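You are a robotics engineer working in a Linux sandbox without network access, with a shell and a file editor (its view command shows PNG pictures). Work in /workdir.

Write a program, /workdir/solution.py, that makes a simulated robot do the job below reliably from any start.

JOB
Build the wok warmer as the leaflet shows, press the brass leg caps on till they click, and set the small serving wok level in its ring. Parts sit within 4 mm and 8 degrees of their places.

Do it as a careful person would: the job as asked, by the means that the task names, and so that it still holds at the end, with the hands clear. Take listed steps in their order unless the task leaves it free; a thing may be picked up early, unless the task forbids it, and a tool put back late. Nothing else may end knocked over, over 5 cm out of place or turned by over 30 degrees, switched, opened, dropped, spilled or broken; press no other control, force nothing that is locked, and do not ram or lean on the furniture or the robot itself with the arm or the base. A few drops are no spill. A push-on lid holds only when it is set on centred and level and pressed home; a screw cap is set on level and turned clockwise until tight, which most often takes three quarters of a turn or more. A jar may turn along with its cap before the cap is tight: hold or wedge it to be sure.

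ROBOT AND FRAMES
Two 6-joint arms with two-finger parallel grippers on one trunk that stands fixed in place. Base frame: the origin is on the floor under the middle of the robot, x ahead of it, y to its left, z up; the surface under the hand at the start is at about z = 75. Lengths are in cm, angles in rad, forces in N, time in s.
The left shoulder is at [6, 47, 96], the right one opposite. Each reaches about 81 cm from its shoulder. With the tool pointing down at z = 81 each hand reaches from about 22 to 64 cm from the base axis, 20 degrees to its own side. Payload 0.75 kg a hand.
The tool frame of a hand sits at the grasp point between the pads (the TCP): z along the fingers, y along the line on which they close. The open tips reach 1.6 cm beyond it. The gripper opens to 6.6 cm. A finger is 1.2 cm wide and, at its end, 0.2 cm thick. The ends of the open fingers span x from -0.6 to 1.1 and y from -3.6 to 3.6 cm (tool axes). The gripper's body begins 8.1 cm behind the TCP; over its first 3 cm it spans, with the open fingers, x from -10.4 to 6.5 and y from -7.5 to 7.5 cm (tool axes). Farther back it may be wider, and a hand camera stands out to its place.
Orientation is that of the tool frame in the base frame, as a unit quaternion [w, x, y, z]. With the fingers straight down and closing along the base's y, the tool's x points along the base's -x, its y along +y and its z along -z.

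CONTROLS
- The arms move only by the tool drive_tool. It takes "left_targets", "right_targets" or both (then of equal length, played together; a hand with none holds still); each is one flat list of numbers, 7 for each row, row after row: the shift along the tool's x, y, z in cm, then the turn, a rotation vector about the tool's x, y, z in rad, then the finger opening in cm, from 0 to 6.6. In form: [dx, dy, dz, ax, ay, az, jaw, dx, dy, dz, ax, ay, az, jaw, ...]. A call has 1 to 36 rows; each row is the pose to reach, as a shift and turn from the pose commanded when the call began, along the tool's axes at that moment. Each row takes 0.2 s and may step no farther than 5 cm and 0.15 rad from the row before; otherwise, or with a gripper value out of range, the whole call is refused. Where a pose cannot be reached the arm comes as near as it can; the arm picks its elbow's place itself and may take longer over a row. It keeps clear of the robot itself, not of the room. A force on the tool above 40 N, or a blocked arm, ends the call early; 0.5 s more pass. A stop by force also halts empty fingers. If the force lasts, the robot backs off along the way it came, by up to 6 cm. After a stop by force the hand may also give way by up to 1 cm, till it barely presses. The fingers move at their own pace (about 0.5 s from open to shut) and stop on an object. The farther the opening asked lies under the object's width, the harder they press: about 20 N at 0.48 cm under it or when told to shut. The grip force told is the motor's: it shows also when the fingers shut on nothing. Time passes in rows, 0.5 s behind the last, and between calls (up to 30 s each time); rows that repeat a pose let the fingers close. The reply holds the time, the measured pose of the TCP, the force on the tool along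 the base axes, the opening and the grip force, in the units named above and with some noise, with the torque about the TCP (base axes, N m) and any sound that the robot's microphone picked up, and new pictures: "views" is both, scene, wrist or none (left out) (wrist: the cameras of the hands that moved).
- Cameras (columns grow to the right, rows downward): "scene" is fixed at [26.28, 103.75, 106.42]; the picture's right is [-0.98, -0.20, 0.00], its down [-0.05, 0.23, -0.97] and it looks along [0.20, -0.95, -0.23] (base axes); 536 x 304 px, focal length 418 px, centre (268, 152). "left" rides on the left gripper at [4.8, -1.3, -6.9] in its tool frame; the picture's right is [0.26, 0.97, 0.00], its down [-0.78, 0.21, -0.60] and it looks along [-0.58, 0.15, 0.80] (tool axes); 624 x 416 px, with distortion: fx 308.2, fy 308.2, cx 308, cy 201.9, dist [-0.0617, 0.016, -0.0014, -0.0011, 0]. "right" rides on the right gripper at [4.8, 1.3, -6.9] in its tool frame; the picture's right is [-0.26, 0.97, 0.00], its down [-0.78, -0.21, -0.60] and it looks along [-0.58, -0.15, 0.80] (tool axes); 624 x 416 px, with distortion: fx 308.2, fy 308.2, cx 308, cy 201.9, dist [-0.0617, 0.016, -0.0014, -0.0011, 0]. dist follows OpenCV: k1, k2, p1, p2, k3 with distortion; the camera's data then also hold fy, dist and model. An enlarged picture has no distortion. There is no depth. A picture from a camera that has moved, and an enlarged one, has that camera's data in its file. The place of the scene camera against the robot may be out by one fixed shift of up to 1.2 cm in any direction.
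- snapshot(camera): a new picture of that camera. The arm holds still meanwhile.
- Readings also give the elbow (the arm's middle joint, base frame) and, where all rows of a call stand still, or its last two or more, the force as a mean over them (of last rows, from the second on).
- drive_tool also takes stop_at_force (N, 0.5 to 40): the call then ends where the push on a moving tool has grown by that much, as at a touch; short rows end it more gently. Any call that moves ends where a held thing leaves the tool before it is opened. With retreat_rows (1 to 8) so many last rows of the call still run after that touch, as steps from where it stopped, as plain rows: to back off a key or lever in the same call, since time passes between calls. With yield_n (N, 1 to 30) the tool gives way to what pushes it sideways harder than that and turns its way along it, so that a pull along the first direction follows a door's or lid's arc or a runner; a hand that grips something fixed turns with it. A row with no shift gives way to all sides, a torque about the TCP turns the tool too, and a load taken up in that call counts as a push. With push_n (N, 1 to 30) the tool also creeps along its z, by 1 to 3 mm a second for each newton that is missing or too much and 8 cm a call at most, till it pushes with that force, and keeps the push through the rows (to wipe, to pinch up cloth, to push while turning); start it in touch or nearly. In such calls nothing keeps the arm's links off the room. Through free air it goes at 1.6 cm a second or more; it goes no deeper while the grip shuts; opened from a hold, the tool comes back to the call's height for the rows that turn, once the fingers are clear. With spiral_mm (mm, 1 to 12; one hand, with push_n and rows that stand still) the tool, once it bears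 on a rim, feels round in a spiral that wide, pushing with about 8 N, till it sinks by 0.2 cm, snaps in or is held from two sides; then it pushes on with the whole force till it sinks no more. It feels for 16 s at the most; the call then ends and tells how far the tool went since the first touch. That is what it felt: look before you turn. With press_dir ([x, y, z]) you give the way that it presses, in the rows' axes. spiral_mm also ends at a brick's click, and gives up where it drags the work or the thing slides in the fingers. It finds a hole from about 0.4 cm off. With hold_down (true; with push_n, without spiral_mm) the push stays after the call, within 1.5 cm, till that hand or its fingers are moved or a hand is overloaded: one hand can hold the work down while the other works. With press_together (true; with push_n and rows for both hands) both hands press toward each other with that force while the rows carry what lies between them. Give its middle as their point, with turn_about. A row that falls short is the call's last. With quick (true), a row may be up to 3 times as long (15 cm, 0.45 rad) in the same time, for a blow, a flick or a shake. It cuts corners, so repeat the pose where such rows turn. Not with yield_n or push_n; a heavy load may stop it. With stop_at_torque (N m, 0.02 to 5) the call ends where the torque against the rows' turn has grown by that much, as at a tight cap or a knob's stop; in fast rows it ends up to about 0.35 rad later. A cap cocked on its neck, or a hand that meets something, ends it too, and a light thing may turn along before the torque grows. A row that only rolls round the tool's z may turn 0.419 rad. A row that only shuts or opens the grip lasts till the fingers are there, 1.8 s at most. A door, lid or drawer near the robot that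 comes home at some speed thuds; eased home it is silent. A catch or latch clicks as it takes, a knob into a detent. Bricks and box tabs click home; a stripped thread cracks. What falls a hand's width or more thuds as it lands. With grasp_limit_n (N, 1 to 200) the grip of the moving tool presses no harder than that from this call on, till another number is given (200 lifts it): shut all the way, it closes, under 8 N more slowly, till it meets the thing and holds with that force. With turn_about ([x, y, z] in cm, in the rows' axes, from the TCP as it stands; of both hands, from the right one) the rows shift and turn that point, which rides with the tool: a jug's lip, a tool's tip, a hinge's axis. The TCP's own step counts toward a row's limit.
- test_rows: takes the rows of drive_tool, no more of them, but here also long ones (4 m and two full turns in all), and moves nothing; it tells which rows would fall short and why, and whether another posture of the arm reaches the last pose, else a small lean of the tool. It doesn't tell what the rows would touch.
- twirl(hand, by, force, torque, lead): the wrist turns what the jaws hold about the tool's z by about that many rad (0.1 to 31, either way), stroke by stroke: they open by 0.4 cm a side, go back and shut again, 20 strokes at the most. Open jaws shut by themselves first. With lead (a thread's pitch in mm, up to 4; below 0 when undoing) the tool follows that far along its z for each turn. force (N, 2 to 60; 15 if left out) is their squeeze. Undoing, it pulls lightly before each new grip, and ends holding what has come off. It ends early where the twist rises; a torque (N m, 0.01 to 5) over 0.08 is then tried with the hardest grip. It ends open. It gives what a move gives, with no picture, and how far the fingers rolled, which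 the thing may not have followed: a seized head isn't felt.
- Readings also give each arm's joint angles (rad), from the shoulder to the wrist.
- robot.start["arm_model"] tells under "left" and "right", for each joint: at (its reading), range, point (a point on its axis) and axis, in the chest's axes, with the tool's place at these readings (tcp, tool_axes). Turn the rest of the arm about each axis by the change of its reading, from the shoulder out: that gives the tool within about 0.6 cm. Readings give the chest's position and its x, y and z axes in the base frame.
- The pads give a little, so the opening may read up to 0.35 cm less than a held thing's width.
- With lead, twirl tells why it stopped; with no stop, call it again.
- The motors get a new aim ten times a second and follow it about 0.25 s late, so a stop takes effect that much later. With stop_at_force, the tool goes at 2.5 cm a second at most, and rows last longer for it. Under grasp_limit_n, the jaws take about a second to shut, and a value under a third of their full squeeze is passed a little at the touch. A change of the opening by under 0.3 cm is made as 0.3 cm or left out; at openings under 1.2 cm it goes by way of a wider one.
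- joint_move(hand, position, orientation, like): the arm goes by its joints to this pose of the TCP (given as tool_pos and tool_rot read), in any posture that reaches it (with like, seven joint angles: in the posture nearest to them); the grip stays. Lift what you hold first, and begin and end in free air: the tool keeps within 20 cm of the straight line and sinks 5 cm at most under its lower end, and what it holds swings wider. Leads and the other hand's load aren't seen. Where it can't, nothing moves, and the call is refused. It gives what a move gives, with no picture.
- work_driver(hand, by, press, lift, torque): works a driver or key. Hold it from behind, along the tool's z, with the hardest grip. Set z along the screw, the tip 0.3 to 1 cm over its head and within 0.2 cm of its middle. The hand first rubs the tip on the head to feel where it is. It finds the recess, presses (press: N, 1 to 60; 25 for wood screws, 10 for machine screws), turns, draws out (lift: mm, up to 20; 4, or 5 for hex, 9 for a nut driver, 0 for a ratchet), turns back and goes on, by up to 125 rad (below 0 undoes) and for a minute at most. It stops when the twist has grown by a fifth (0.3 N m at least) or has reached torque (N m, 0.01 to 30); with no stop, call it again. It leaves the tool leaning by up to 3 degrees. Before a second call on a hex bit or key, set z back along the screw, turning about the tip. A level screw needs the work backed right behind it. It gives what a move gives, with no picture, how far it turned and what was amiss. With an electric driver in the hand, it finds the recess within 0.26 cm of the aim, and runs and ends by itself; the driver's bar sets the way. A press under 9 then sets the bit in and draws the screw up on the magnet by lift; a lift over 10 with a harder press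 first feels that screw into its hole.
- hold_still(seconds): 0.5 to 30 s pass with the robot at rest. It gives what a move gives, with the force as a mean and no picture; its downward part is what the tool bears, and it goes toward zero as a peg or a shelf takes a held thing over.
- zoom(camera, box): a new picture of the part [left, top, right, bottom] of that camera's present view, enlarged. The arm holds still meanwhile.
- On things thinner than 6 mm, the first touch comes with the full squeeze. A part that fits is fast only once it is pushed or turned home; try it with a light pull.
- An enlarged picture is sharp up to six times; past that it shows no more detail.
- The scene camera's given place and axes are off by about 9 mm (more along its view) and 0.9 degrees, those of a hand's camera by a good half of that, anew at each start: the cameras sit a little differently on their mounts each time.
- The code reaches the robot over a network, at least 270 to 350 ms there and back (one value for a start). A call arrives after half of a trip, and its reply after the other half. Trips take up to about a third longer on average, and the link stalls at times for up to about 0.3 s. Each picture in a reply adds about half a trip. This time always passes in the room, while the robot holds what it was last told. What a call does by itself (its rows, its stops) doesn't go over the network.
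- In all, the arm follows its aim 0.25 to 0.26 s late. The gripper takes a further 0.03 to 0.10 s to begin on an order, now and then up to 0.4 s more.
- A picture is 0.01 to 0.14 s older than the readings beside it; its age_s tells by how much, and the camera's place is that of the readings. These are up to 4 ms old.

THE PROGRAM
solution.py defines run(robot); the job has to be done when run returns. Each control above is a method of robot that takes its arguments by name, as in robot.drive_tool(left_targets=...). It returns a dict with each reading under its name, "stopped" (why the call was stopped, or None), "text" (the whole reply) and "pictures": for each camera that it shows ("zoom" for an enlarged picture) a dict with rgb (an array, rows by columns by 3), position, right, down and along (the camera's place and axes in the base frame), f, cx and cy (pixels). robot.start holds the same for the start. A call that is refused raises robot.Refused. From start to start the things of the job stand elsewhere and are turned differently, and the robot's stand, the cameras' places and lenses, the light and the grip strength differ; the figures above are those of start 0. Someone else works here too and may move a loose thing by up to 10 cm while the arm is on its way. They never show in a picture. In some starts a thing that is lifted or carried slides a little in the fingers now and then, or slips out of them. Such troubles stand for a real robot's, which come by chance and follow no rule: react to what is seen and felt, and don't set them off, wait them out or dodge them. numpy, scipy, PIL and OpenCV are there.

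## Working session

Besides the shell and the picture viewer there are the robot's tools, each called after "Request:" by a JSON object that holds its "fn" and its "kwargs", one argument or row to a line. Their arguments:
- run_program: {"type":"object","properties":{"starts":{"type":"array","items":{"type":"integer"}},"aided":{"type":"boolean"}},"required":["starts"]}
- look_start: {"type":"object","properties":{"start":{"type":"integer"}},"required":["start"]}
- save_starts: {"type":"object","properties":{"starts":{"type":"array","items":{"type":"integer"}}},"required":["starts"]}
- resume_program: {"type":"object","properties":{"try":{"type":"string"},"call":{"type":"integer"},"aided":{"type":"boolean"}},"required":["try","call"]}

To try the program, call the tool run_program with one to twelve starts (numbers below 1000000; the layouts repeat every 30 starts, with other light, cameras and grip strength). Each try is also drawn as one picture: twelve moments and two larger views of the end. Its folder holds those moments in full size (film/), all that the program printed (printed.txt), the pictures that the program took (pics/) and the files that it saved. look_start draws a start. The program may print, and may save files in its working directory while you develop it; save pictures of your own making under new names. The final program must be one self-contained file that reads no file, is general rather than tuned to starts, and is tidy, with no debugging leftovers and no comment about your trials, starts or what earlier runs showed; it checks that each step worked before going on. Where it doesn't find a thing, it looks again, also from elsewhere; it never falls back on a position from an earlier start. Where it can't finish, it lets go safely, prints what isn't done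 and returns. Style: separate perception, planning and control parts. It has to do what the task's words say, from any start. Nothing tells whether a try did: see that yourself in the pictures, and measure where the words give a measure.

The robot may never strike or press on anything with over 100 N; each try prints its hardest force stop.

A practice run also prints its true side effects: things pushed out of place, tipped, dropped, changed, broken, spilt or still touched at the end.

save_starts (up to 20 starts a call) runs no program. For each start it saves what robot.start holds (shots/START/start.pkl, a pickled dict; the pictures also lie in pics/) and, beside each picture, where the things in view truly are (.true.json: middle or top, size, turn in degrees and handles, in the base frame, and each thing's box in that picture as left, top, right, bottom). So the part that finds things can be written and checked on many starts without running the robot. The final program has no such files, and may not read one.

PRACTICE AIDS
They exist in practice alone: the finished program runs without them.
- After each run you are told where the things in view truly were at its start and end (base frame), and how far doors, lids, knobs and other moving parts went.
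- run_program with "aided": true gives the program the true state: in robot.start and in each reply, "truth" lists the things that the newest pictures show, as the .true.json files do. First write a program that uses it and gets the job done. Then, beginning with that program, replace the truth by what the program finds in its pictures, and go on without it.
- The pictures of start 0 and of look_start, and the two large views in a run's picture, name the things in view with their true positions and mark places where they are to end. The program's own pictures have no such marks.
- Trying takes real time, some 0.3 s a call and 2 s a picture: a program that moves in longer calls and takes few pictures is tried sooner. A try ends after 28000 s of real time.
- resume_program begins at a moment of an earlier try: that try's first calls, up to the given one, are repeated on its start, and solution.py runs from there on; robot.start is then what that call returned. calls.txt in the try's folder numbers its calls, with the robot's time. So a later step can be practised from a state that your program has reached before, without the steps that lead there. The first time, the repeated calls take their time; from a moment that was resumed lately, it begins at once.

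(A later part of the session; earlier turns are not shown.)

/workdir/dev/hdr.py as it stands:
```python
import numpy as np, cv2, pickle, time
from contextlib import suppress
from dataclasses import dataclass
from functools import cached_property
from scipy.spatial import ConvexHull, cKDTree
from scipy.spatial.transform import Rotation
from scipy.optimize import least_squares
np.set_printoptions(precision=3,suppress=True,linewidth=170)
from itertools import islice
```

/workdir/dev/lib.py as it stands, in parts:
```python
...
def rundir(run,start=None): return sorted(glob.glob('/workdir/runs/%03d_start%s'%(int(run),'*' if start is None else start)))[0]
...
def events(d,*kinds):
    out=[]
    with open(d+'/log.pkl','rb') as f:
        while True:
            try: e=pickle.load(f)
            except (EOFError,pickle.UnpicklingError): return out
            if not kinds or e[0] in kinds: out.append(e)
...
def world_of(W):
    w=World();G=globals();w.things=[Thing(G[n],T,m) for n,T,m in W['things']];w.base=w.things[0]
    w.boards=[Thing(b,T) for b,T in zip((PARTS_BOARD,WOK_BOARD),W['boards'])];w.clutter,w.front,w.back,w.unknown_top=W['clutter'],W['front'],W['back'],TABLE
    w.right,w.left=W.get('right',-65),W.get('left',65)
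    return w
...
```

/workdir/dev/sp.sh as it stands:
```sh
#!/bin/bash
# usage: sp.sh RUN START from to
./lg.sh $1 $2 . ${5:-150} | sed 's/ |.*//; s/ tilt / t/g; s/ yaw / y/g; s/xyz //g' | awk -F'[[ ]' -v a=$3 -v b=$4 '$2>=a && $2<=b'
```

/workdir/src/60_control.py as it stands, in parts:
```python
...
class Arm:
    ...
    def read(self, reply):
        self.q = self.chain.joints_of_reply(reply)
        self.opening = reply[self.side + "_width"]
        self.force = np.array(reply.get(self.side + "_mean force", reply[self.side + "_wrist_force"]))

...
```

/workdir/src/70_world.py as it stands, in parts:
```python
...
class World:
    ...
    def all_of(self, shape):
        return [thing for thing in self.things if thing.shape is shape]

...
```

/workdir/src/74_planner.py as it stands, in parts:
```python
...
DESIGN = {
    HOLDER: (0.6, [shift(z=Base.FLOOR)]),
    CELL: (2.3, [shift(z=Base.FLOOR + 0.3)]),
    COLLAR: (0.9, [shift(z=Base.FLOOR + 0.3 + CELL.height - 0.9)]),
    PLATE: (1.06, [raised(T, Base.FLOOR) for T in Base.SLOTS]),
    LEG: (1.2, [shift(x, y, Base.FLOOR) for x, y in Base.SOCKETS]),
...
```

```bash
cd /workdir/dev; cat lib.py; cat t3.py; cat chaos.py; cat sq.sh; cat lg.sh
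```

```text
import glob,sys,os
exec(open('/workdir/dev/hdr.py').read())
for _f in sorted(glob.glob('/workdir/src/[1-9]*.py')): exec(compile(open(_f).read(),_f,'exec'))
def overlay(view,items,scale=1,crop=None,gamma=.7,solids=()):
    im=(255*(view.rgb/255.)**gamma).astype(np.uint8);o=np.zeros(2)
    if crop is not None:
        P=np.vstack([view.project(apply(T,s.outline(apply(inverse(T),view.eye))[:,:3])) for s,T in items[:1]])
        c=(P.max(0)+P.min(0))/2;h=(P.max(0)-P.min(0)).max()*.6+4;scale=crop/2/h;o=c-h;size=(crop,crop)
    else: size=tuple((view.size*scale).astype(int))
    im=cv2.warpAffine(im,np.array([[scale,0,-o[0]*scale],[0,scale,-o[1]*scale]]),size,flags=cv2.INTER_CUBIC)
    for k,(s,T) in enumerate(items):
        X=apply(T,s.outline(apply(inverse(T),view.eye))[:,:3]);X=X[view.shows(X,solids)]
        for u in (view.project(X)-o)*scale: cv2.circle(im,tuple(np.round(u*8).astype(int)),8,[(255,0,0),(0,255,0),(0,255,255)][k%3],-1,cv2.LINE_AA,3)
    return im
def sheet(ims,cols,name='/workdir/m.png',labels=None):
    h=max(i.shape[0] for i in ims);w=max(i.shape[1] for i in ims);M=np.zeros((-(-len(ims)//cols)*h,cols*w,3),np.uint8)
    for k,i in enumerate(ims):
        r,c=divmod(k,cols);M[r*h:r*h+i.shape[0],c*w:c*w+i.shape[1]]=i
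        if labels: cv2.putText(M,str(labels[k]),(c*w+3,r*h+13),0,.45,(255,255,0),1)
    cv2.imwrite(name,M[...,::-1])
def old_view(e):
    hands=[]
    for side,T in e['tools'].items():
        hands+=moved(e['T']@inverse(e['mount']),Hand.fingers(e['widths'][side])) if side==e['side'] else moved(T,Hand.solids(e['widths'][side]))
    return View(e['pic'],e['T'],hands)
def load(run): return pickle.load(open(glob.glob('/workdir/runs/%s*'%run)[0]+'/log.pkl','rb'))
import json,functools
def rundir(run,start=None): return sorted(glob.glob('/workdir/runs/%03d_start%s'%(int(run),'*' if start is None else start)))[0]
@functools.lru_cache(None)
def _picfiles(d): return [f for f in sorted(glob.glob(d+'/pics/*.png'),key=lambda f:int(os.path.basename(f).split('_')[0])) if not os.path.basename(f).startswith('000_')][0 if glob.glob(d+'/pics/000_*') else 1:]
def picture(d,meta):
    f=d+'/pics/000_%s.png'%meta['name'] if meta['index']<0 else _picfiles(d)[meta['index']]
    assert meta['name'] in os.path.basename(f),(f,meta['name'])
    return dict(meta,rgb=np.ascontiguousarray(cv2.imread(f)[...,::-1]))
def restore(d,o):
    if isinstance(o,list): return [restore(d,v) for v in o]
    if not isinstance(o,dict): return o
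    k=o.get('@')
    if k=='shape': return globals().get(o['name'])
    if k=='solid':
        if o['key'] is None: return None
        n,i=o['key']; return [Hand.FINGER,*Hand.BODY,Hand.CAMERA][i] if n=='hand' else globals()[n].solids[i][1]
    if k=='view':
        h=restore(d,o['hands']); v=View(picture(d,o['meta']),o['camera'],h[:2],h[2:],o['margin']); v.meta=o['meta']; v.play=o.get('play',v.play); return v
    if k=='data': return globals()[o['cls']](**restore(d,o['fields']))
    return {a:restore(d,b) for a,b in o.items()}
def events(d,*kinds):
    out=[]
    with open(d+'/log.pkl','rb') as f:
        while True:
            try: e=pickle.load(f)
            except (EOFError,pickle.UnpicklingError): return out
            if not kinds or e[0] in kinds: out.append(e)
def P(T): return 'xyz %s tilt %.1f yaw %.1f'%(T[:3,3].round(2),np.degrees(tilt_of(T)),np.degrees(yaw_of(T)))
def world_of(W):
    w=World();G=globals();w.things=[Thing(G[n],T,m) for n,T,m in W['things']];w.base=w.things[0]
    w.boards=[Thing(b,T) for b,T in zip((PARTS_BOARD,WOK_BOARD),W['boards'])];w.clutter,w.front,w.back,w.unknown_top=W['clutter'],W['front'],W['back'],TABLE
    w.right,w.left=W.get('right',-65),W.get('left',65)
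    return w
def gauges(d,kind='gauge',only=None):
    for e in events(d,kind):
        if only is None or e[1] in only:
            g=restore(d,e[2]);w=world_of(g['world']);yield e[1],w,w.things[g['index']],g['fits']
def crop(im,view,centre,half,size):
    c=view.project(centre);h=half*view.focal/np.linalg.norm(centre-view.eye);k=size/2/h
    return cv2.warpAffine(im,np.array([[k,0,size/2-c[0]*k],[0,k,size/2-c[1]*k]]),(size,size),flags=cv2.INTER_CUBIC),lambda u:(u-c)*k+size/2
def marked(view,items,centre,half,size,gamma=.7):
    """items: (shape, pose, solids); matched edge points green, others red"""
    im,f=crop((255*(view.rgb/255.)**gamma).astype(np.uint8),view,centre,half,size)
    for k,(s,T,sol) in enumerate(items):
        m=Matches(s,T,freedom(.01,.001),1,view,sol)
        if not len(m.pixels): continue
        c=(m.strengths*np.exp(-.5*(m.offsets/m.tolerance[:,None])**2)).max(1)
        for u,v in zip(f(m.pixels),c): cv2.circle(im,tuple(np.round(u*8).astype(int)),8,((0,255,0),(0,255,255))[k%2] if v>.4 else ((255,0,0),(255,0,255))[k%2],-1,cv2.LINE_AA,3)
    return im
_trace(Calibration,'add',lambda r,s,c,q,f:'%s surprise %.1f sup %.2f seen %.2f base %s'%(c.side,r,f.support,f.seen,_p(s.base_pose())))
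_trace(Rig,'look'); _trace(Rig,'enlarge')
def _world(w): return dict(things=[(_NAMES[id(t.shape)],t.pose,t.mounted) for t in w.things],boards=[b.pose for b in w.boards],clutter=w.clutter,front=w.front,back=w.back,right=w.right,left=w.left)
def _d(a,b): d=difference(a,b); return np.r_[d[:3],np.degrees(d[3:])]
_CTX=dict(fits=None,place=None)
_fit_shape=fit_shape
def fit_shape(shape,views,guess,twists,solids=()):
    f=_fit_shape(shape,views,guess,twists,solids)
    if _CTX['fits'] is not None: _CTX['fits'].append((shape,views,guess,twists,f))
    return f
def _true(th):
    c=[t for t in _STATE['truth'] or [] if isinstance(t,dict) and t['name'].endswith(th.shape.name.split()[-1])]
    if not c: return ''
    t=min(c,key=lambda t:np.linalg.norm(t['centre']-th.centre)); return ' TRUE d%s tilt %s'%(np.round(th.centre-t['centre'],1),t['tilt'])
def _fits(owner,name):
    f0=getattr(owner,name)
    def g(s,*a,**k):
        _CTX['fits']=[]; th=([x for x in a if isinstance(x,Thing)]+[s.world.base])[0]; was=th.pose
        try: return f0(s,*a,**k)
        finally:
            F=_CTX['fits']; _CTX['fits']=None
            if name=='study': F=sorted(F,key=lambda x:-x[4].support-0.2*np.log(x[4].count))[:1]
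            if name!='anchor': _log(name,world=_world(s.world),index=s.world.things.index(th),fits=[dict(views=v,guess=g_,twists=tw,pose=f.pose,support=f.support) for sh,v,g_,tw,f in F[:1]])
            if name=='anchor': _CTX['anchor']=' '.join('%.2f/%d%s'%(f.support,f.count,_d(f.pose,was)[[0,1,2,5]]) for *_,f in F)+(' BASE MOVED' if th.pose is not was else '')
            else:
                extra='off place %s'%_d(th.pose,like(_CTX['place'].pose,th.pose,th.shape)) if name=='gauge' and _CTX['place'] else _p(th.pose)+_true(th)
                _say(' ',name,*['%.2f'%f.support for *_,f in F],'moved',_d(th.pose,was),extra,'|',_CTX.pop('anchor',''))
    setattr(owner,name,g)
for _n in('inspect','study','gauge','anchor'): _fits(Inspector,_n)
def _before(owner,name,show):
    f0=getattr(owner,name)
    def g(*a,**k): show(*a,**k); return f0(*a,**k)
    setattr(owner,name,g)
def _take(s,m): _log('take',world=_world(s.world),index=s.world.things.index(m.thing),start=m.start,end=m.end,side=m.arm.side); _say('TAKE',m.thing.shape.name,m.arm.side,_p(m.thing.pose),'pitch %.0f/%.0f cost %.1f'%(180-np.degrees(tilt_of(m.start)),180-np.degrees(tilt_of(m.end)),m.cost)+' shallow'*m.grips.shallow,'to',_p(m.place.pose))
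_before(Worker,'take',_take)
_before(Worker,'deliver',lambda s,m:(_CTX.update(place=m.place),s.world.hold.deliveries and _say('AGAIN to',_p(m.place.pose))))
_before(Worker,'nudge',lambda s,m:_say('NUDGE',m.arm.side,m.start[:3,3],m.end[:3,3]))
_before(Worker,'draw',lambda s,d:_say('DRAW',d.arm.side,d.way,d.length))
_before(Inspector,'find',lambda s,sh,n,c:_say('FIND',sh.name,n,c))
def _confirm(s,shape,views,near,reach,restings,count):
    _log('confirm',world=_world(s.world),shape=shape,views=views,near=near,reach=reach,restings=len(restings),count=count,truth=_STATE.get('all'))
_before(Inspector,'confirm',_confirm)
_trace(Scout,'search',lambda r,s,sh,v,c,re,rs,n=1:'-' if isinstance(sh,Board) else '%s %d %s'%(sh.name,len(rs),' '.join('%s t%.0f%s'%(t.centre.round(1),np.degrees(tilt_of(t.pose)),_true(t)) for t in r)),keep=False)
_trace(Planner,'transfer',lambda r,s,t,g,n=0:'-' if r and r.cost<20 else 'detour' if r else (_log('noplan',world=_world(s.world),index=s.world.things.index(t),goal=g.local),'none')[1],keep=False)
_before(Job,'note',lambda s,t:_say('TROUBLE',t,'|',*['%s:%d'%(f.name,f.lineno) for f in traceback.extract_tb(t.__traceback__) if f.name!='g'][-4:]))
_trace(Worker,'clasp',lambda r,s,a,T,g:'width %.2f off %s'%(a.opening,_d(a.pose,T)),keep=False)
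_trace(Worker,'seat',lambda r,s,p:'%s hand off %s force %s'%(r,_off(s,p),s.world.hold.arm.force),keep=False)
_trace(Worker,'thread',lambda r,s,p:r,keep=False)
_trace(Worker,'lower',lambda r,s,p,h,hs=():'hand off %s'%_off(s,p) if len(hs)>1 else '-',keep=False)
def _off(s,p): h=s.world.hold; T=h.arm.pose@h.in_hand; return _d(T,like(p.pose,T,h.thing.shape))
_before(Worker,'press',lambda s,a,T:_say('PRESS',a.side,'pitch %.0f'%(180-np.degrees(tilt_of(T)))))
_trace(Arm,'push',lambda r,s,T,f:'-' if f[2]==0 or s.opening>0.1 else '%s tip %s force %s'%(f[2],apply(s.pose,[.35,0,1.63]),s.force),keep=False)
_trace(Job,'survey',lambda r,s:(_log('world',**_world(s.world)),len(s.world.things))[1],keep=False)
def _save(job,name):
    c=job.scout.calibration
    pickle.dump(dict(world=_world(job.world),studied=[t.studied for t in job.world.things],cal=(c.state,c.prior,c.covariance,[(s[0].side,*s[1:]) for s in c.sightings]),
        arms=[(a.aim,a.way,a.jaw,a.chain.given_mount,a.chain.shoulder) for a in job.rig.arms],relief=job.scout.relief,start=_plain({k:v for k,v in job.rig.robot.start.items() if k!='truth'})),open(name,'wb'))
def _load(robot,name):
    S=pickle.load(open(name,'rb'));now=robot.start;robot.start=S['start']
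    for p in robot.start['pictures'].values(): p['rgb']=np.zeros((416,624,3),np.uint8)
    job=Job(robot);w=job.world;W=S['world'];G=globals()
    w.things=[Thing(G[n],T,m,st) for (n,T,m),st in zip(W['things'],S['studied'])];w.base=w.things[0];w.boards=[Thing(b,T) for b,T in zip((PARTS_BOARD,WOK_BOARD),W['boards'])]
    for k in('clutter','front','back','right','left'): setattr(w,k,W[k])
    w.unknown_top=TABLE;c=job.scout.calibration;c.state,c.prior,c.covariance=S['cal'][:3];c.sightings=[(getattr(job.rig,s[0]).chain,*s[1:]) for s in S['cal'][3]];job.scout.relief=S['relief']
    for k,(a,v) in enumerate(zip(job.rig.arms,S['arms'])): a.aim,a.way,a.jaw=v[:3];a.chain.set_errors(c.state[18*k:18*k+18]);a.read(now)
    return job
def _mark(s,shape,place):
    if not s.world.hold: _save(s,'state_%d.pkl'%_STATE['n']); _say('STATE',shape.name)
_before(Job,'mount',_mark)
_RESUME=None
def run(robot):
    robot=_Recorder(robot); note='done'
    job=_load(robot,_RESUME) if _RESUME else Job(robot)
    try:
        if not _RESUME: job.get_ready()
        job.build(); job.finish()
    except Exception: note=traceback.format_exc()[-200:]; _say(traceback.format_exc())
    _log('end',world=_world(job.world))
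    print(note,sum(t.mounted for t in job.world.things),'cpu %.0f'%time.process_time())
# ---- chaos: drops parts on the way ----
_CH=dict(rows=None,todo=False,p={HOLDER:.35,CELL:.35,COLLAR:.5,PLATE:.6,LEG:.5,RING:.7,CAP:.5,WOK:.3},rng=None,job=None)
def _arm_chaos(s,arm,way,least):
    h=s.world.hold
    if h and _CH['todo']: _CH.update(todo=False,rows=int(_CH['rng'].integers(0,11)),side=arm.side,width=arm.opening)
_before(Worker,'leave',_arm_chaos)
_call=Rig.call
def _chaos_call(s,name,**a):
    key=_CH.get('side','')+'_targets'
    if _CH['rows'] is None or name!='drive_tool' or key not in a or not _CH['job'].world.hold: return _call(s,name,**a)
    R=np.reshape(a[key],(-1,7));k=_CH['rows']
    if k>=len(R)-1 and len(R)<5: _CH['rows']=max(k-len(R),0); return _call(s,name,**a)
    k=max(min(k,len(R)-2),0);_CH['rows']=None
    R=R[:k+4].copy();R[k:,6]=min(_CH['width']+.6,6.6)
    _call(s,name,**{key:R.ravel().tolist()});r=_call(s,name,**{key:[0.]*7})
    _say('CHAOS drop at row',k,'hand',r[_CH['side']+'_tool_pos']);r['stopped']='chaos';return r
Rig.call=_chaos_call
def _build(self):
    _CH['job']=self;_CH['rng']=np.random.default_rng(int(abs(self.world.base.pose[0,3])*1000));fails=[]
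    for shape in DESIGN:
        for place in self.planner.places(shape):
            if not self.planner.is_vacant(place,shape): continue
            if shape is CAP and all(level_distance(place.pose[:3,3],t.centre)>1 for t in self.world.all_of(LEG)): continue
            if shape in(CAP,WOK) and 'wok ring' in fails or shape is RING and fails.count('leg')>1 or shape in(CELL,COLLAR) and fails: continue
            _CH['todo']=drop=_CH['rng'].random()<_CH['p'][shape];clicks=self.rig.clicks;t0=_STATE['t']
            try:
                thing=self.persist(self.mount,shape,place)
                if shape is CAP: self.persist(self.press,thing,clicks)
                if drop: _say('RESULT ok',shape.name,self.setbacks,'%.0f s'%(_STATE['t']-t0))
            except Unfinished as e:
                _say('RESULT FAILED',shape.name,e);fails.append(shape.name);_CH.update(todo=False,rows=None);self.finish()
                self.world.things=[t for t in self.world.things if not t.lost or t.shape is BASE]
                stray=[t for t in self.world.loose(shape) if t.studied and shape is not CAP or t is _CH.get('last')]
                for t in stray: t.mounted=True
                if not stray: self.world.things.append(Thing(shape,shift(0,0,0),True))
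    print('fails',fails)
Job.build=_build
_before(Inspector,'study',lambda s,t:_CH.update(last=t))
#!/bin/bash
./sp.sh $1 $2 $3 $4 400 | grep -vE "STATE|\] add |TEXT|thread True|\] lower|\(chaos\)|STOPPED|\] push" | sed -E 's/ [0-9]+s\]/]/; s/ moved \[[^]]*\]//; s/ y-?[0-9.]+//g; s/(\.[0-9])[0-9]/\1/g; s/ to \[.*\] t/ to t/' | cut -c1-${5:-150}
#!/bin/bash
# usage: lg.sh RUN START [grep pattern]
sed 's/ cpu.*//; s/  */ /g; s/\[ /[/g' /workdir/runs/$(printf %03d $((10#$1)))_start$2/log.txt | grep -E "^\[" | grep -E "${3:-.}" | cut -c1-${4:-175}
```

```bash
cd /workdir/dev; cat pl3.py; cat st.py; cat mk.py; cat pv.py
```

```text
exec(open('/workdir/dev/lib.py').read())
import pickle,time
class FakeArm:
    def __init__(s,side,st): s.side=side;s.chain=Kinematics(side,st)
class FakeRig:
    def __init__(s,st): s.left,s.right=s.arms=(FakeArm('left',st),FakeArm('right',st))
def states(run,s,name):
    d=rundir(run,s);L=[l for l in open(d+'/log.txt') if 'STATE '+name in l]
    return [pickle.load(open(d+'/state_%s.pkl'%l[1:].split()[0],'rb')) for l in L]
def solve(pl,t,shape,place):
    out=''
    for k in range(5):
        m=pl.transfer(t,place)
        if not m:
            n=pl.nudge(t)
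            if not n: return out+'FAIL'
            d=(n.end-n.start)[:3,3];t.pose=pose(d-.9*unit(d))@t.pose;t.pose=raised(t.pose,(pl.world.floor(t.cloud)-t.cloud[:,2]).max());out+='N%.1f>'%np.linalg.norm(d);continue
        t.pose=m.place.pose
        out+='%s%s%.0f/%.0f(%.0f)t%.0f>'%(m.arm.side[0].upper(),'s'*m.grips.shallow,180-np.degrees(tilt_of(m.start)),180-np.degrees(tilt_of(m.end)),m.cost,np.degrees(tilt_of(t.pose)))
        if m.place is place: return out
    return out+'LOOP'
if __name__=='__main__':
  shape=globals()[sys.argv[1]];rng=np.random.default_rng(1)
  for s in map(int,sys.argv[2].split(',')):
    SS=states(24,s,shape.name+'\n')
    for rep in range(int(sys.argv[3])):
        S=SS[0 if len(sys.argv)>4 else rng.integers(len(SS))];w=world_of(S['world']);st=pickle.load(open('/workdir/shots/%d/start.pkl'%(s%30),'rb'));pl=Planner(FakeRig(st),w)
        place=[p for p in pl.places(shape) if pl.is_vacant(p,shape)][0];t=w.loose(shape)[0];c0=t.centre
        if len(sys.argv)>4:
            for o,p in zip(w.loose(shape)[1:],[p for p in pl.places(shape) if pl.is_vacant(p,shape)]): o.pose,o.mounted=p.pose,True
            place=[p for p in pl.places(shape) if pl.is_vacant(p,shape)][0]
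        for _ in range(200):
            c=c0+(place.pose[:3,3]-c0)*rng.random()*.6+rng.normal(size=3)*3.5;c[2]=w.floor(c[None])[0]
            R={RING:np.eye(4),CAP:turn_x(rng.choice([np.pi/2,np.pi])),COLLAR:turn_x(np.pi),HOLDER:turn_x(np.pi),CELL:turn_x(np.pi)}.get(shape,turn_x(np.pi/2))
            t.pose=pose(c)@shape.resting(turn_z(rng.random()*6.3)@R)
            if w.obstacles(t).tree.query(t.cloud)[0].min()>.3 and np.ptp(w.floor(t.cloud))==0: break
        else: print(s,'no room');continue
        t0=time.time();print(s,t.centre.round(0),'yaw %.0f'%np.degrees(yaw_of(t.pose)),'gap %.1f'%w.obstacles(t).tree.query(t.cloud)[0].min(),solve(pl,t,shape,place),'%.0fs'%(time.time()-t0),flush=True)
exec(open('/workdir/dev/lib.py').read())
import re
def truths(d):
    """n -> latest known truth list"""
    out={};cur=[]
    for k,n,e in events(d,'call'):
        r=e['reply']
        if r.get('pictures') and 'truth' in r: out[n]=r['truth']['things'] if isinstance(r['truth'],dict) else r['truth']
    return out
def nearest(T,n,shape,c):
    c_=[t for m in T if n-12<m<=n for t in T[m] if t['name'].endswith(shape.name.split()[-1])]
    if not c_: return None,99
    t=min(c_,key=lambda t:np.linalg.norm(t['centre']-c));return t,np.linalg.norm(t['centre']-c)
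if __name__=='__main__':
    import pickle
    R={}
    for s in range(42,50):
        d=rundir(25,s);T=truths(d)
        for kind in('study','inspect'):
          for k,n,e in events(d,kind):
            name=e['world']['things'][e['index']][0];shape=globals()[name];f=e['fits'][0];c=apply(f['pose'],shape.middle);t,dist=nearest(T,n,shape,c)
            if kind=='inspect' and tilt_of(f['pose'])<.1: continue
            R.setdefault((name,kind,dist<1.0),[]).append((round(f['support'],2),s,n))
    pickle.dump(R,open('/tmp/R.pkl','wb'))
    for k in sorted(R): print(k,' '.join('%d'%(100*a) for a,_,_ in sorted(R[k])))
import sys,glob
parts=[open(f).read().strip('\n') for f in sorted(glob.glob('/workdir/src/*.py'))]
if len(sys.argv)>1: parts+=[open('/workdir/dev/'+f).read() for f in ['tail.py']+sys.argv[1:2]]+sys.argv[2:]
s='\n\n\n'.join(parts).rstrip('\n')+'\n'
compile(s,'solution.py','exec'); open('/workdir/solution.py','w').write(s); print(len(s.splitlines()),'lines')
from lib import *
# usage: pv.py RUN START n1,n2,... [cols] : raw pictures of these calls (or the next picture after)
d=rundir(sys.argv[1],sys.argv[2]);C=[e for e in events(d,'call') if e[2]['reply'].get('pictures')];ims=[];L=[]
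for n in map(int,sys.argv[3].split(',')):
    e=[e for e in C if e[1]>=n][0]
    for p in e[2]['reply']['pictures'].values():
        im=picture(d,p)['rgb'];ims.append((255*(im/255.)**.75).astype(np.uint8));L.append(e[1])
sheet(ims,int(sys.argv[4]) if len(sys.argv)>4 else 3,labels=L)
```

```bash
cd /workdir/dev; cat tail.py | head -70; cat > _t.py <<'E'
exec(open('/workdir/dev/lib.py').read())
for s in range(42,50):
    d=rundir(25,s)
    for k,n,e in events(d,'confirm'):
        print(s,n,e['shape']['name'],len(e['views']),np.round(e['near'][:2]),np.round(e['reach']),e['restings'],e['count'], None if e['truth'] is None else len(e['truth']),end=' | ')
    print()
E
python _t.py | cut -c1-1500
```

```text
# ---- development harness ----
import pickle,time,traceback,sys,os
np.set_printoptions(precision=2,suppress=True,linewidth=190)
cv2.setNumThreads(1)
_LOG=open('log.pkl','wb'); _TXT=open('log.txt','w'); _STATE=dict(n=0,pic=0,t=0.,truth=None)
_NAMES={id(v):k for k,v in list(globals().items()) if isinstance(v,Shape)}
_SOLIDS={id(h):('hand',i) for i,h in enumerate([Hand.FINGER,*Hand.BODY,Hand.CAMERA])}
for _k,_v in list(globals().items()):
    if isinstance(_v,Shape):
        for _i,(_p,_s) in enumerate(_v.solids): _SOLIDS[id(_s)]=(_k,_i)
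def _plain(o):
    if isinstance(o,Shape): return {'@':'shape','name':_NAMES.get(id(o))}
    if isinstance(o,(Hull,Lathe)): return {'@':'solid','key':_SOLIDS.get(id(o))}
    if isinstance(o,View): return {'@':'view','meta':o.meta,'camera':o.camera.copy(),'hands':_plain(o.hands),'margin':o.margin,'play':o.play}
    if isinstance(o,Arm): return {'@':'arm','side':o.side}
    if isinstance(o,Kinematics): return {'@':'chain','side':o.side}
    if hasattr(o,'__dataclass_fields__'): return {'@':'data','cls':type(o).__name__,'fields':{k:_plain(getattr(o,k)) for k in o.__dataclass_fields__}}
    if isinstance(o,dict): return {k:_plain(v) for k,v in o.items() if k!='rgb'}
    if isinstance(o,(list,tuple)): return [_plain(v) for v in o]
    if o is None or isinstance(o,(np.ndarray,np.generic,str,int,float,bool)): return o
    return repr(type(o))
def _log(kind,**d): pickle.dump((kind,_STATE['n'],_plain(d)),_LOG); _LOG.flush()
def _say(*a): print('[%d %.0fs]'%(_STATE['n'],_STATE['t']),*a,file=_TXT,flush=True)
_view_init=View.__init__
def _init(self,picture,*a,**k): _view_init(self,picture,*a,**k); self.meta={k:v for k,v in picture.items() if k!='rgb'}
View.__init__=_init
class _Recorder:
    def __init__(s,robot):
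        s.robot,s.start,s.Refused=robot,robot.start,robot.Refused
        for c,p in s.start.get('pictures',{}).items(): p['index'],p['name']=-1,c
        _log('start',reply=s.start)
    def __getattr__(s,name):
        def call(**a):
            w0=time.time()
            try: r=getattr(s.robot,name)(**a); r['wall']=time.time()-w0
            except s.Refused as e: _log('refused',name=name,args=a,why=str(e)); _say('REFUSED',name,e); raise
            _STATE['n']+=1; _STATE['t']=r.get('t',_STATE['t'])
            for c,p in r.get('pictures',{}).items(): p['index'],p['name']=_STATE['pic'],c; _STATE['pic']+=1
            if r.get('pictures') and 'truth' in r:
                tr=r['truth']['things'] if isinstance(r['truth'],dict) else r['truth']
                old=[t for t in _STATE['truth'] or [] if all(t['name']!=u['name'] or np.linalg.norm(np.subtract(t['centre'],u['centre']))>1.2 for u in tr) and _STATE['n']-t['n']<30]
                _STATE['all']=_STATE['truth']=[dict(t,n=_STATE['n']) for t in tr]+old
            if r.get('stopped') or 'out of reach' in r['text']: _say('STOPPED',r.get('stopped'),r['text'][-200:].replace('\n',' '))
            for l in r['text'].splitlines():
                if not l.startswith(('left','right','t:','chest','stop')) and name!='zoom': _say('TEXT',l)
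            _log('call',name=name,args=a,reply=r); return r
        return call
def _trace(owner,name,show=None,keep=True):
    f=getattr(owner,name) if owner else globals()[name]
    def g(*a,**k):
        t=time.process_time(); r=f(*a,**k)
        if keep: _log(name,args=a[1:] if owner else a,kw=k,result=r)
        if show and (x:=str(show(r,*a,**k)))!='-': _say(name,x,'cpu %.1f'%(time.process_time()-t))
        return r
    setattr(owner,name,g) if owner else globals().__setitem__(name,g)
def _p(T): return 'xyz %s tilt %.1f yaw %.1f'%(T[:3,3],np.degrees(tilt_of(T)),np.degrees(yaw_of(T)))
42 72 CAP 8 [ 46. -21.] [28. 24.] 14 4 16 | 42 235 COLLAR 4 [36. -7.] 14 14 1 17 | 42 300 PLATE 4 [38. -6.] 14 24 3 17 | 42 446 PLATE 4 [ 43. -10.] 14 24 3 17 | 42 514 PLATE 4 [ 50. -10.] 14 24 3 17 | 42 543 PLATE 4 [52. -1.] 14 24 3 17 | 42 570 PLATE 4 [49. -4.] 14 24 3 16 | 42 595 PLATE 4 [51. -2.] 14 24 3 17 | 42 625 PLATE 4 [51. -4.] 14 24 3 16 | 42 670 LEG 4 [46.  5.] 14 43 4 17 | 42 698 LEG 4 [33. -1.] 14 43 4 16 | 42 837 LEG 4 [ 59. -28.] 14 43 4 16 | 42 880 LEG 4 [ 48. -40.] 14 43 4 16 | 42 935 LEG 4 [ 46. -39.] 14 43 4 16 | 42 957 LEG 4 [ 49. -39.] 14 43 4 16 | 42 982 LEG 4 [ 38. -40.] 14 43 4 16 | 42 995 LEG 4 [ 28. -29.] 14 43 4 16 | 42 1096 CAP 4 [36. -4.] 14 14 4 17 | 42 1228 WOK 4 [33.  9.] 14 10 1 18 | 42 1228 WOK 4 [33.  9.] 14 20 1 18 | 42 1248 WOK 13 [33.  9.] 32 10 1 16 | 42 1248 WOK 13 [33.  9.] 14 20 1 16 | 42 1266 WOK 21 [33.  9.] 70 10 1 16 | 42 1266 WOK 21 [33.  9.] 14 20 1 16 | 42 1274 WOK 4 [51. 34.] 14 10 1 16 | 42 1274 WOK 4 [51. 34.] 14 20 1 16 | 42 1292 WOK 13 [51. 34.] 32 10 1 16 | 42 1294 WOK 13 [51. 34.] 14 20 1 16 | 42 1308 WOK 19 [51. 34.] 70 10 1 16 | 42 1310 WOK 19 [51. 34.] 14 20 1 16 | 42 1318 WOK 4 [51. 34.] 14 10 1 16 | 42 1318 WOK 4 [51. 34.]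 14 20 1 16 | 42 1336 WOK 13 [51. 34.] 32 10 1 16 | 42 1338 WOK 13 [51. 34.] 14 20 1 16 | 42 1354 WOK 19 [51. 34.] 70 10 1 16 | 42 1354 WOK 19 [51. 34.] 14 20 1 16 | 42 1364 WOK 4 [51. 34.] 14 10 1 16 | 42 1364 WOK 4 [51. 34.] 14 20 1 16 | 42 1382 WOK 13 [51. 34.] 32 10 1 16 | 42 1384 WOK 13 [51. 
43 73 CAP 8 [ 46. -22.] [28. 24.] 14 4 17 | 43 397 PLATE 4 [ 50. -11.] 14 24 3 19 | 43 527 LEG 4 [58. -8.] 14 43 4 19 | 43 544 LEG 4 [ 51. -15.] 14 43 4 19 | 43 560 LEG 4 [40. -3.] 14 43 4 17 | 43 628 LEG 4 [ 60. -30.] 14 43 4 16 | 43 701 LEG 4 [ 39. -15.] 14 43 4 16 | 43 711 LEG 4 [ 63. -20.] 14 43 4 16 | 43 724 LEG 4 [ 52. -15.] 14 43 4 16 | 43 740 LEG 4 [40. -3.] 14 43 4 16 | 43 754 LEG 4 [ 63. -26.] 14 43 4 16 | 43 758 LEG 4 [ 63. -26.] 14 98 4 16 | 43 771 LEG 4 [ 51. -16.] 14 43 4 16 | 43 785 LEG 4 [ 46. -22.] 14 43 4 16 | 43 809 LEG 4 [ 52. -29.] 14 43 4 17 | 43 862 LEG 4 [ 41. -40.] 14 43 4 16 | 43 948 CAP 4 [37.  4.] 14 14 4 18 | 
44 72 CAP 8 [ 52. -27.] [28. 24.] 14 4 18 | 44 295 PLATE 4 [ 56. -14.] 14 24 3 17 | 44 439 LEG 4 [ 66. -29.] 14 43 4 17 | 44 545 LEG 4 [ 66. -18.] 14 43 4 17 | 44 608 LEG 4 [ 50. -39.] 14 43 4 19 | 44 884 CAP 4 [ 44. -14.] 14 14 4 19 | 
45 70 CAP 8 [ 46. -31.] [28. 24.] 14 4 16 | 45 188 HOLDER 4 [39. -9.] 14 14 1 17 | 45 222 HOLDER 4 [ 42. -26.] 14 14 1 17 | 45 235 HOLDER 4 [ 43. -26.] 14 14 1 16 | 45 248 HOLDER 4 [ 43. -26.] 14 14 1 16 | 45 261 HOLDER 4 [ 43. -26.] 14 14 1 16 | 45 413 PLATE 4 [ 43. -15.] 14 24 3 17 | 45 540 LEG 4 [ 59. -25.] 14 43 4 17 | 45 606 LEG 4 [ 60. -39.] 14 43 4 16 | 45 714 LEG 4 [ 48. -50.] 14 43 4 16 | 45 739 LEG 4 [ 48. -50.] 14 43 4 16 | 45 787 RING 4 [38. 16.] 14 8 1 17 | 45 812 RING 4 [39.  5.] 14 8 1 17 | 45 812 RING 4 [39.  5.] 14 20 1 17 | 45 832 RING 13 [39.  5.] 32 8 1 16 | 45 832 RING 13 [39.  5.] 14 20 1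 16 | 45 846 RING 19 [39.  5.] 70 8 1 16 | 45 846 RING 19 [39.  5.] 14 20 1 16 | 45 854 RING 4 [47. 22.] 14 8 1 16 | 45 854 RING 4 [47. 22.] 14 20 1 16 | 45 872 RING 13 [47. 22.] 32 8 1 16 | 45 872 RING 13 [47. 22.] 14 20 1 16 | 45 886 RING 19 [47. 22.] 70 8 1 16 | 45 886 RING 19 [47. 22.] 14 20 1 16 | 45 894 RING 4 [47. 22.] 14 8 1 16 | 45 894 RING 4 [47. 22.] 14 20 1 16 | 45 912 RING 13 [47. 22.] 32 8 1 16 | 45 912 RING 13 [47. 22.] 14 20 1 16 | 45 926 RING 19 [47. 22.] 70 8 1 16 | 45 926 RING 19 [47. 22.] 14 20 1 16 | 45 934 RING 4 [47. 22.] 14 8 1 16 | 45 934 RING 4 [47. 22.] 14 20 1 16 | 45 952 RING 13 [47. 22.] 32 8 1 16 | 45 952 RING 13 [47. 22.] 14 20 1 16 | 45 966 RING 19 [47. 22.] 70 8 1 16 | 45 966 RING 19 [47. 22.] 14 20 1 16 | 
46 72 CAP 8 [ 48. -21.] [28. 24.] 14 4 19 | 46 256 COLLAR 4 [ 43. -24.] 14 14 1 18 | 46 321 PLATE 4 [ 52. -11.] 14 24 3 17 | 46 410 PLATE 4 [41. -6.] 14 24 3 19 | 46 439 PLATE 4 [ 47. -10.] 14 24 3 18 | 46 450 PLATE 4 [42. -4.] 14 24 3 18 | 46 453 PLATE 4 [42. -4.] 14 160 3 18 | 46 611 PLATE 4 [41. -6.] 14 24 3 22 | 46 611 PLATE 4 [41. -6.] 14 160 3 22 | 46 639 PLATE 4 [ 40. -10.] 14 24 3 19 | 46 639 PLATE 4 [ 40. -10.] 14 160 3 19 | 46 667 PLATE 4 [ 41. -13.] 14 24 3 20 | 46 693 PLATE 4 [38. -9.] 14 24 3 20 | 46 720 PLATE 4 [38. -8.] 14 24 3 20 | 46 747 LEG 4 [ 62. -19.] 14 43 4 20 | 46 771 LEG 4 [ 51. -17.] 14 43 4 23 | 46 846 LEG 4 [ 61. -31.] 14 43 4 19 | 46 871 LEG 4 [ 54. -18.] 14 43 4 21 | 46 896 LEG 4 [ 53. -19.] 14 43 4 19 | 46 968 LEG 4 [ 62. -25.] 14 43 4 21 | 46 994 LEG 4 [ 52. -20.] 14 43 4 23 | 46 1026 LEG 4 [ 50. -20.] 14 43 4 18 | 46 1068 LEG 4 [ 62. -13.] 14 43 4 19 | 46 1081 LEG 4 [ 63. -20.] 14 43 4 19 | 46 1094 LEG 4 [ 62. -20.] 14 43 4 19 | 46 1100 LEG 4 [ 62. -20.] 14 98 4 19 | 46 1139 LEG 4 [ 49. -26.] 14 43 4 23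 | 46 1167 CAP 4 [54. -9.] 14 14 4 18 | 46 1180 CAP 4 [ 36. -31.] 14 14 4 21 | 46 1208 CAP 4 [40. -3.] 14 14 4 20 | 46 1222 CAP 4 [ 33. -28.] 14 14 4 19 | 46 1222 CAP 4 [ 33. -28.] 14 20 4 19 | 46 1242 CAP 13 [ 33. -28.] 32 14 4 18 | 46 1246 CAP 13 [ 33. -28.] 14 20 4 18 | 
47 76 CAP 8 [ 47. -22.] [28. 24.] 14 4 20 | 47 226 COLLAR 4 [ 40. -22.] 14 14 1 16 | 47 322 PLATE 4 [ 50. -11.] 14 24 3 17 | 47 432 PLATE 4 [ 42. -10.] 14 24 3 17 | 47 432 PLATE 4 [ 42. -10.] 14 160 3 17 | 47 453 PLATE 13 [ 42. -10.] 32 24 3 20 | 47 467 PLATE 4 [ 52. -22.] 14 24 3 21 | 47 467 PLATE 4 [ 52. -22.] 14 160 3 21 | 47 485 PLATE 13 [ 52. -22.] 32 24 3 23 | 47 485 PLATE 13 [ 52. -22.] 14 160 3 23 | 47 498 PLATE 19 [ 52. -22.] 70 24 3 24 | 47 498 PLATE 19 [ 52. -22.] 14 160 3 24 | 47 522 PLATE 4 [ 56. -20.] 14 24 2 21 | 47 546 PLATE 4 [ 56. -20.] 14 24 2 19 | 47 573 PLATE 4 [ 47. -22.] 14 24 3 19 | 47 599 PLATE 4 [ 56. -21.] 14 24 3 21 | 47 622 PLATE 4 [ 56. -21.] 14 24 3 21 | 47 651 PLATE 4 [ 44. -26.] 14 24 3 20 | 47 678 PLATE 4 [ 43. -25.] 14 24 3 18 | 47 851 LEG 4 [ 60. -30.] 14 43 4 16 | 47 865 LEG 4 [ 60. -21.] 14 43 4 16 | 47 869 LEG 4 [ 60. -21.] 14 98 4 16 | 47 882 LEG 4 [ 51. -15.] 14 43 4 16 | 47 896 LEG 4 [37. -3.] 14 43 4 16 | 47 911 LEG 4 [37. -3.] 14 43 4 16 | 47 943 LEG 4 [45. -7.] 14 43 4 20 | 47 997 LEG 4 [35. -8.] 14 43 4 19 | 47 1023 LEG 4 [35. -3.] 14 43 4 18 | 47 1043 LEG 4 [42.  2.] 14 43 4 19 | 47 1058 LEG 4 [29.  5.] 14 43 4 19 | 47 1075 LEG 4 [30.  4.] 14 43 4 18 | 47 1107 CAP 4 [37. -7.] 14 14 4 19 | 47 1270 WOK 4 [37.  2.] 14 10 1 17 | 47 1270 WOK 4 [37.  2.] 14 20 1 17 | 47 1290 WOK 13 [37.  2.] 32 10 1 17 | 47 1290 WOK 13 [37.  2.] 14 20 1 17 | 47 1308 WOK 21 [37.  2.] 70 10 1 21 | 47 1308 WOK 21 [37.  2.] 14 20 1 21 | 47 1316 WOK 4 [51. 
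48 73 CAP 8 [ 51. -17.] [28. 24.] 14 4 18 | 48 225 CELL 4 [ 41. -14.] 14 14 1 19 | 48 431 PLATE 4 [52. -5.] 14 24 3 21 | 48 500 PLATE 4 [56.  2.] 14 24 3 18 | 48 527 PLATE 4 [54. -6.] 14 24 3 20 | 48 549 PLATE 4 [56. -6.] 14 24 3 20 | 48 577 PLATE 4 [54. -1.] 14 24 3 18 | 48 713 LEG 4 [51.  9.] 14 43 4 20 | 48 781 LEG 4 [55.  1.] 14 43 4 18 | 48 944 RING 4 [44. 34.] 14 8 1 16 | 48 1146 CAP 4 [ 59. -20.] 14 14 4 18 | 48 1227 CAP 4 [43. -9.] 14 14 4 18 | 
49 76 CAP 8 [ 49. -21.] [28. 24.] 14 4 16 | 49 224 COLLAR 4 [ 45. -16.] 14 14 1 17 | 49 248 COLLAR 4 [ 46. -26.] 14 14 1 16 | 49 317 PLATE 4 [ 53. -10.] 14 24 3 16 | 49 711 RING 4 [41. 31.] 14 8 1 16 | 49 827 CAP 4 [45. -8.] 14 14 4 17 | 49 973 CAP 4 [34. -7.] 14 14 4 17 | 
```

```bash
cd /workdir/dev; cat > lt.py <<'E'
exec(open('/workdir/dev/lib.py').read())
import pickle
def cases(shape_name,starts=range(42,50),run=25,first=True):
    for s in starts:
        d=rundir(run,s);last=None
        for k,n,e in events(d,'confirm'):
            if e['shape']['name']!=shape_name or len(e['views'])!=4: continue
            key=e['views'][0]['meta']['index']
            if key==last: continue
            last=key
            yield s,n,d,e
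def missing(e,w,shape):
    T=[t for t in e['truth'] if t['name'].endswith(shape.name.split()[-1])]
    T=sorted(T,key=lambda t:-t['n'])[:len(DESIGN[shape][1])]
    return [t for t in T if all(np.linalg.norm(o.centre-t['centre'])>1.2 for o in w.all_of(shape))]
def ghosts(e,w,shape):
    T=[t for t in e['truth'] if t['name'].endswith(shape.name.split()[-1])]
    return [o for o in w.all_of(shape) if all(np.linalg.norm(o.centre-t['centre'])>1.2 for t in T)]
if __name__=='__main__':
    shape=globals()[sys.argv[1]]
    for s,n,d,e in cases(sys.argv[1]):
        w=world_of(e['world']);M=missing(e,w,shape)
        print(s,n,e['near'][:2].round(),'gh',len(ghosts(e,w,shape)),[(np.round(t['centre'],1).tolist(),t['tilt']) for t in M])
    print(M[:1])
E
python lt.py LEG
```

```text
42 670 [46.  5.] gh 0 [([43.4, 7.7, 77.2], 70)]
42 698 [33. -1.] gh 0 [([43.4, 7.6, 77.2], 71)]
42 837 [ 59. -28.] gh 1 [([44.0, 7.6, 76.3], 82), ([58.7, -30.5, 80.6], 0)]
42 880 [ 48. -40.] gh 1 [([44.0, 7.6, 76.3], 82), ([58.7, -30.5, 80.6], 0)]
42 935 [ 46. -39.] gh 1 [([44.0, 7.6, 76.3], 82), ([58.7, -30.5, 80.6], 0)]
42 957 [ 49. -39.] gh 1 [([44.0, 7.6, 76.3], 82), ([58.7, -30.5, 80.6], 0)]
42 982 [ 38. -40.] gh 1 [([44.0, 7.6, 76.3], 82), ([58.7, -30.5, 80.6], 0)]
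42 995 [ 28. -29.] gh 1 [([44.0, 7.6, 76.3], 82), ([58.7, -30.5, 80.6], 0)]
43 527 [58. -8.] gh 0 [([60.5, -11.6, 80.6], 13)]
43 544 [ 51. -15.] gh 0 [([60.5, -11.6, 80.6], 13)]
43 560 [40. -3.] gh 0 [([60.5, -11.6, 80.6], 13)]
43 628 [ 60. -30.] gh 1 [([60.7, -11.6, 80.6], 13), ([60.8, -30.4, 80.6], 0)]
43 701 [ 39. -15.] gh 1 [([60.7, -11.6, 80.6], 13), ([60.8, -30.4, 80.6], 0)]
43 711 [ 63. -20.] gh 1 [([60.7, -11.6, 80.6], 13), ([60.8, -30.4, 80.6], 0)]
43 724 [ 52. -15.] gh 1 [([60.7, -11.6, 80.6], 13), ([60.8, -30.4, 80.6], 0)]
43 740 [40. -3.] gh 1 [([60.7, -11.6, 80.6], 13), ([60.8, -30.4, 80.6], 0)]
43 754 [ 63. -26.] gh 1 [([60.7, -11.6, 80.6], 13), ([60.8, -30.4, 80.6], 0)]
43 771 [ 51. -16.] gh 1 [([60.7, -11.6, 80.6], 13), ([60.8, -30.4, 80.6], 0)]
43 785 [ 46. -22.] gh 1 [([60.7, -11.6, 80.6], 13), ([60.8, -30.4, 80.6], 0)]
43 809 [ 52. -29.] gh 1 [([60.6, -12.8, 80.6], 0), ([60.4, -30.7, 80.6], 0)]
43 862 [ 41. -40.] gh 1 [([60.6, -12.8, 80.6], 0), ([60.4, -30.7, 80.6], 0)]
44 439 [ 66. -29.] gh 0 [([64.7, -30.4, 80.6], 0)]
44 545 [ 66. -18.] gh 1 [([64.7, -18.3, 80.6], 0), ([64.7, -30.4, 80.6], 0)]
44 608 [ 50. -39.] gh 0 [([64.7, -30.4, 80.6], 0)]
45 540 [ 59. -25.] gh 0 [([56.8, -30.0, 77.7], 92)]
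45 606 [ 60. -39.] gh 0 [([60.7, -40.5, 80.6], 0)]
45 714 [ 48. -50.] gh 0 [([60.7, -40.5, 80.6], 0)]
45 739 [ 48. -50.] gh 0 [([60.7, -40.5, 80.6], 0)]
46 747 [ 62. -19.] gh 3 [([61.2, -14.4, 80.6], 0), ([61.6, -20.4, 80.6], 0), ([61.9, -26.4, 80.6], 0), ([62.3, -32.4, 80.6], 0)]
46 771 [ 51. -17.] gh 3 [([60.8, -16.3, 80.6], 14), ([61.4, -21.2, 80.6], 0), ([61.9, -28.3, 80.6], 14), ([62.0, -34.3, 80.6], 14)]
46 846 [ 61. -31.] gh 3 [([61.4, -16.0, 80.6], 14), ([62.0, -21.1, 80.6], 0), ([62.2, -28.1, 80.6], 14), ([62.4, -34.1, 80.6], 14)]
46 871 [ 54. -18.] gh 3 [([61.8, -17.8, 80.7], 22), ([62.1, -23.2, 80.6], 14), ([62.5, -28.2, 80.6], 0), ([62.7, -33.2, 80.6], 15)]
46 896 [ 53. -19.] gh 3 [([60.8, -20.6, 77.2], 101), ([62.1, -23.7, 80.6], 15), ([62.3, -27.6, 80.6], 15), ([62.4, -34.6, 80.6], 0)]
46 968 [ 62. -25.] gh 2 [([62.1, -23.7, 80.6], 15), ([62.4, -27.6, 80.6], 15), ([62.4, -34.6, 80.6], 0)]
46 994 [ 52. -20.] gh 2 [([60.4, -23.1, 80.6], 0), ([60.7, -29.2, 80.6], 0), ([61.0, -36.2, 80.6], 15)]
46 1026 [ 50. -20.] gh 2 [([60.3, -23.9, 80.6], 0), ([60.6, -30.0, 80.6], 0), ([60.9, -37.0, 80.6], 15)]
46 1068 [ 62. -13.] gh 2 [([60.9, -24.8, 80.6], 14), ([60.6, -30.1, 80.6], 0), ([60.9, -37.0, 80.6], 15)]
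46 1081 [ 63. -20.] gh 2 [([60.9, -24.8, 80.6], 14), ([60.6, -30.1, 80.6], 0), ([60.9, -37.0, 80.6], 15)]
46 1094 [ 62. -20.] gh 2 [([60.9, -24.8, 80.6], 14), ([60.6, -30.1, 80.6], 0), ([60.9, -37.0, 80.6], 15)]
46 1139 [ 49. -26.] gh 2 [([55.0, -19.3, 76.9], 92), ([53.4, -24.1, 77.2], 92), ([52.1, -29.6, 77.6], 90)]
47 851 [ 60. -30.] gh 0 [([59.7, -30.5, 80.6], 0)]
47 865 [ 60. -21.] gh 0 [([59.7, -30.5, 80.6], 0)]
47 882 [ 51. -15.] gh 0 [([59.7, -30.5, 80.6], 0)]
47 896 [37. -3.] gh 0 [([59.7, -30.5, 80.6], 0)]
47 911 [37. -3.] gh 0 [([59.7, -30.5, 80.6], 0)]
47 943 [45. -7.] gh 1 [([38.8, -3.7, 77.5], 68), ([59.7, -30.5, 80.6], 0)]
47 997 [35. -8.] gh 1 [([38.9, -3.7, 77.5], 68), ([59.7, -30.5, 80.6], 0)]
47 1023 [35. -3.] gh 1 [([38.8, -3.7, 77.5], 68), ([59.7, -30.5, 80.6], 0)]
47 1043 [42.  2.] gh 1 [([38.8, -3.7, 77.5], 68), ([59.7, -30.5, 80.6], 0)]
47 1058 [29.  5.] gh 1 [([38.8, -3.7, 77.5], 68), ([59.7, -30.5, 80.6], 0)]
47 1075 [30.  4.] gh 1 [([38.8, -3.7, 77.5], 68), ([59.7, -30.5, 80.6], 0)]
48 713 [51.  9.] gh 0 [([51.5, 22.5, 75.7], 90)]
48 781 [55.  1.] gh 0 [([64.3, 13.7, 75.7], 90)]
[{'name': 'warmer leg', 'centre': [64.3, 13.7, 75.7], 'size': [1.4, 1.4, 9.4], 'yaw': 82.0, 'tilt': 90, 'foot_top_z': [74.9, 76.5], 'n': 781}]
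```

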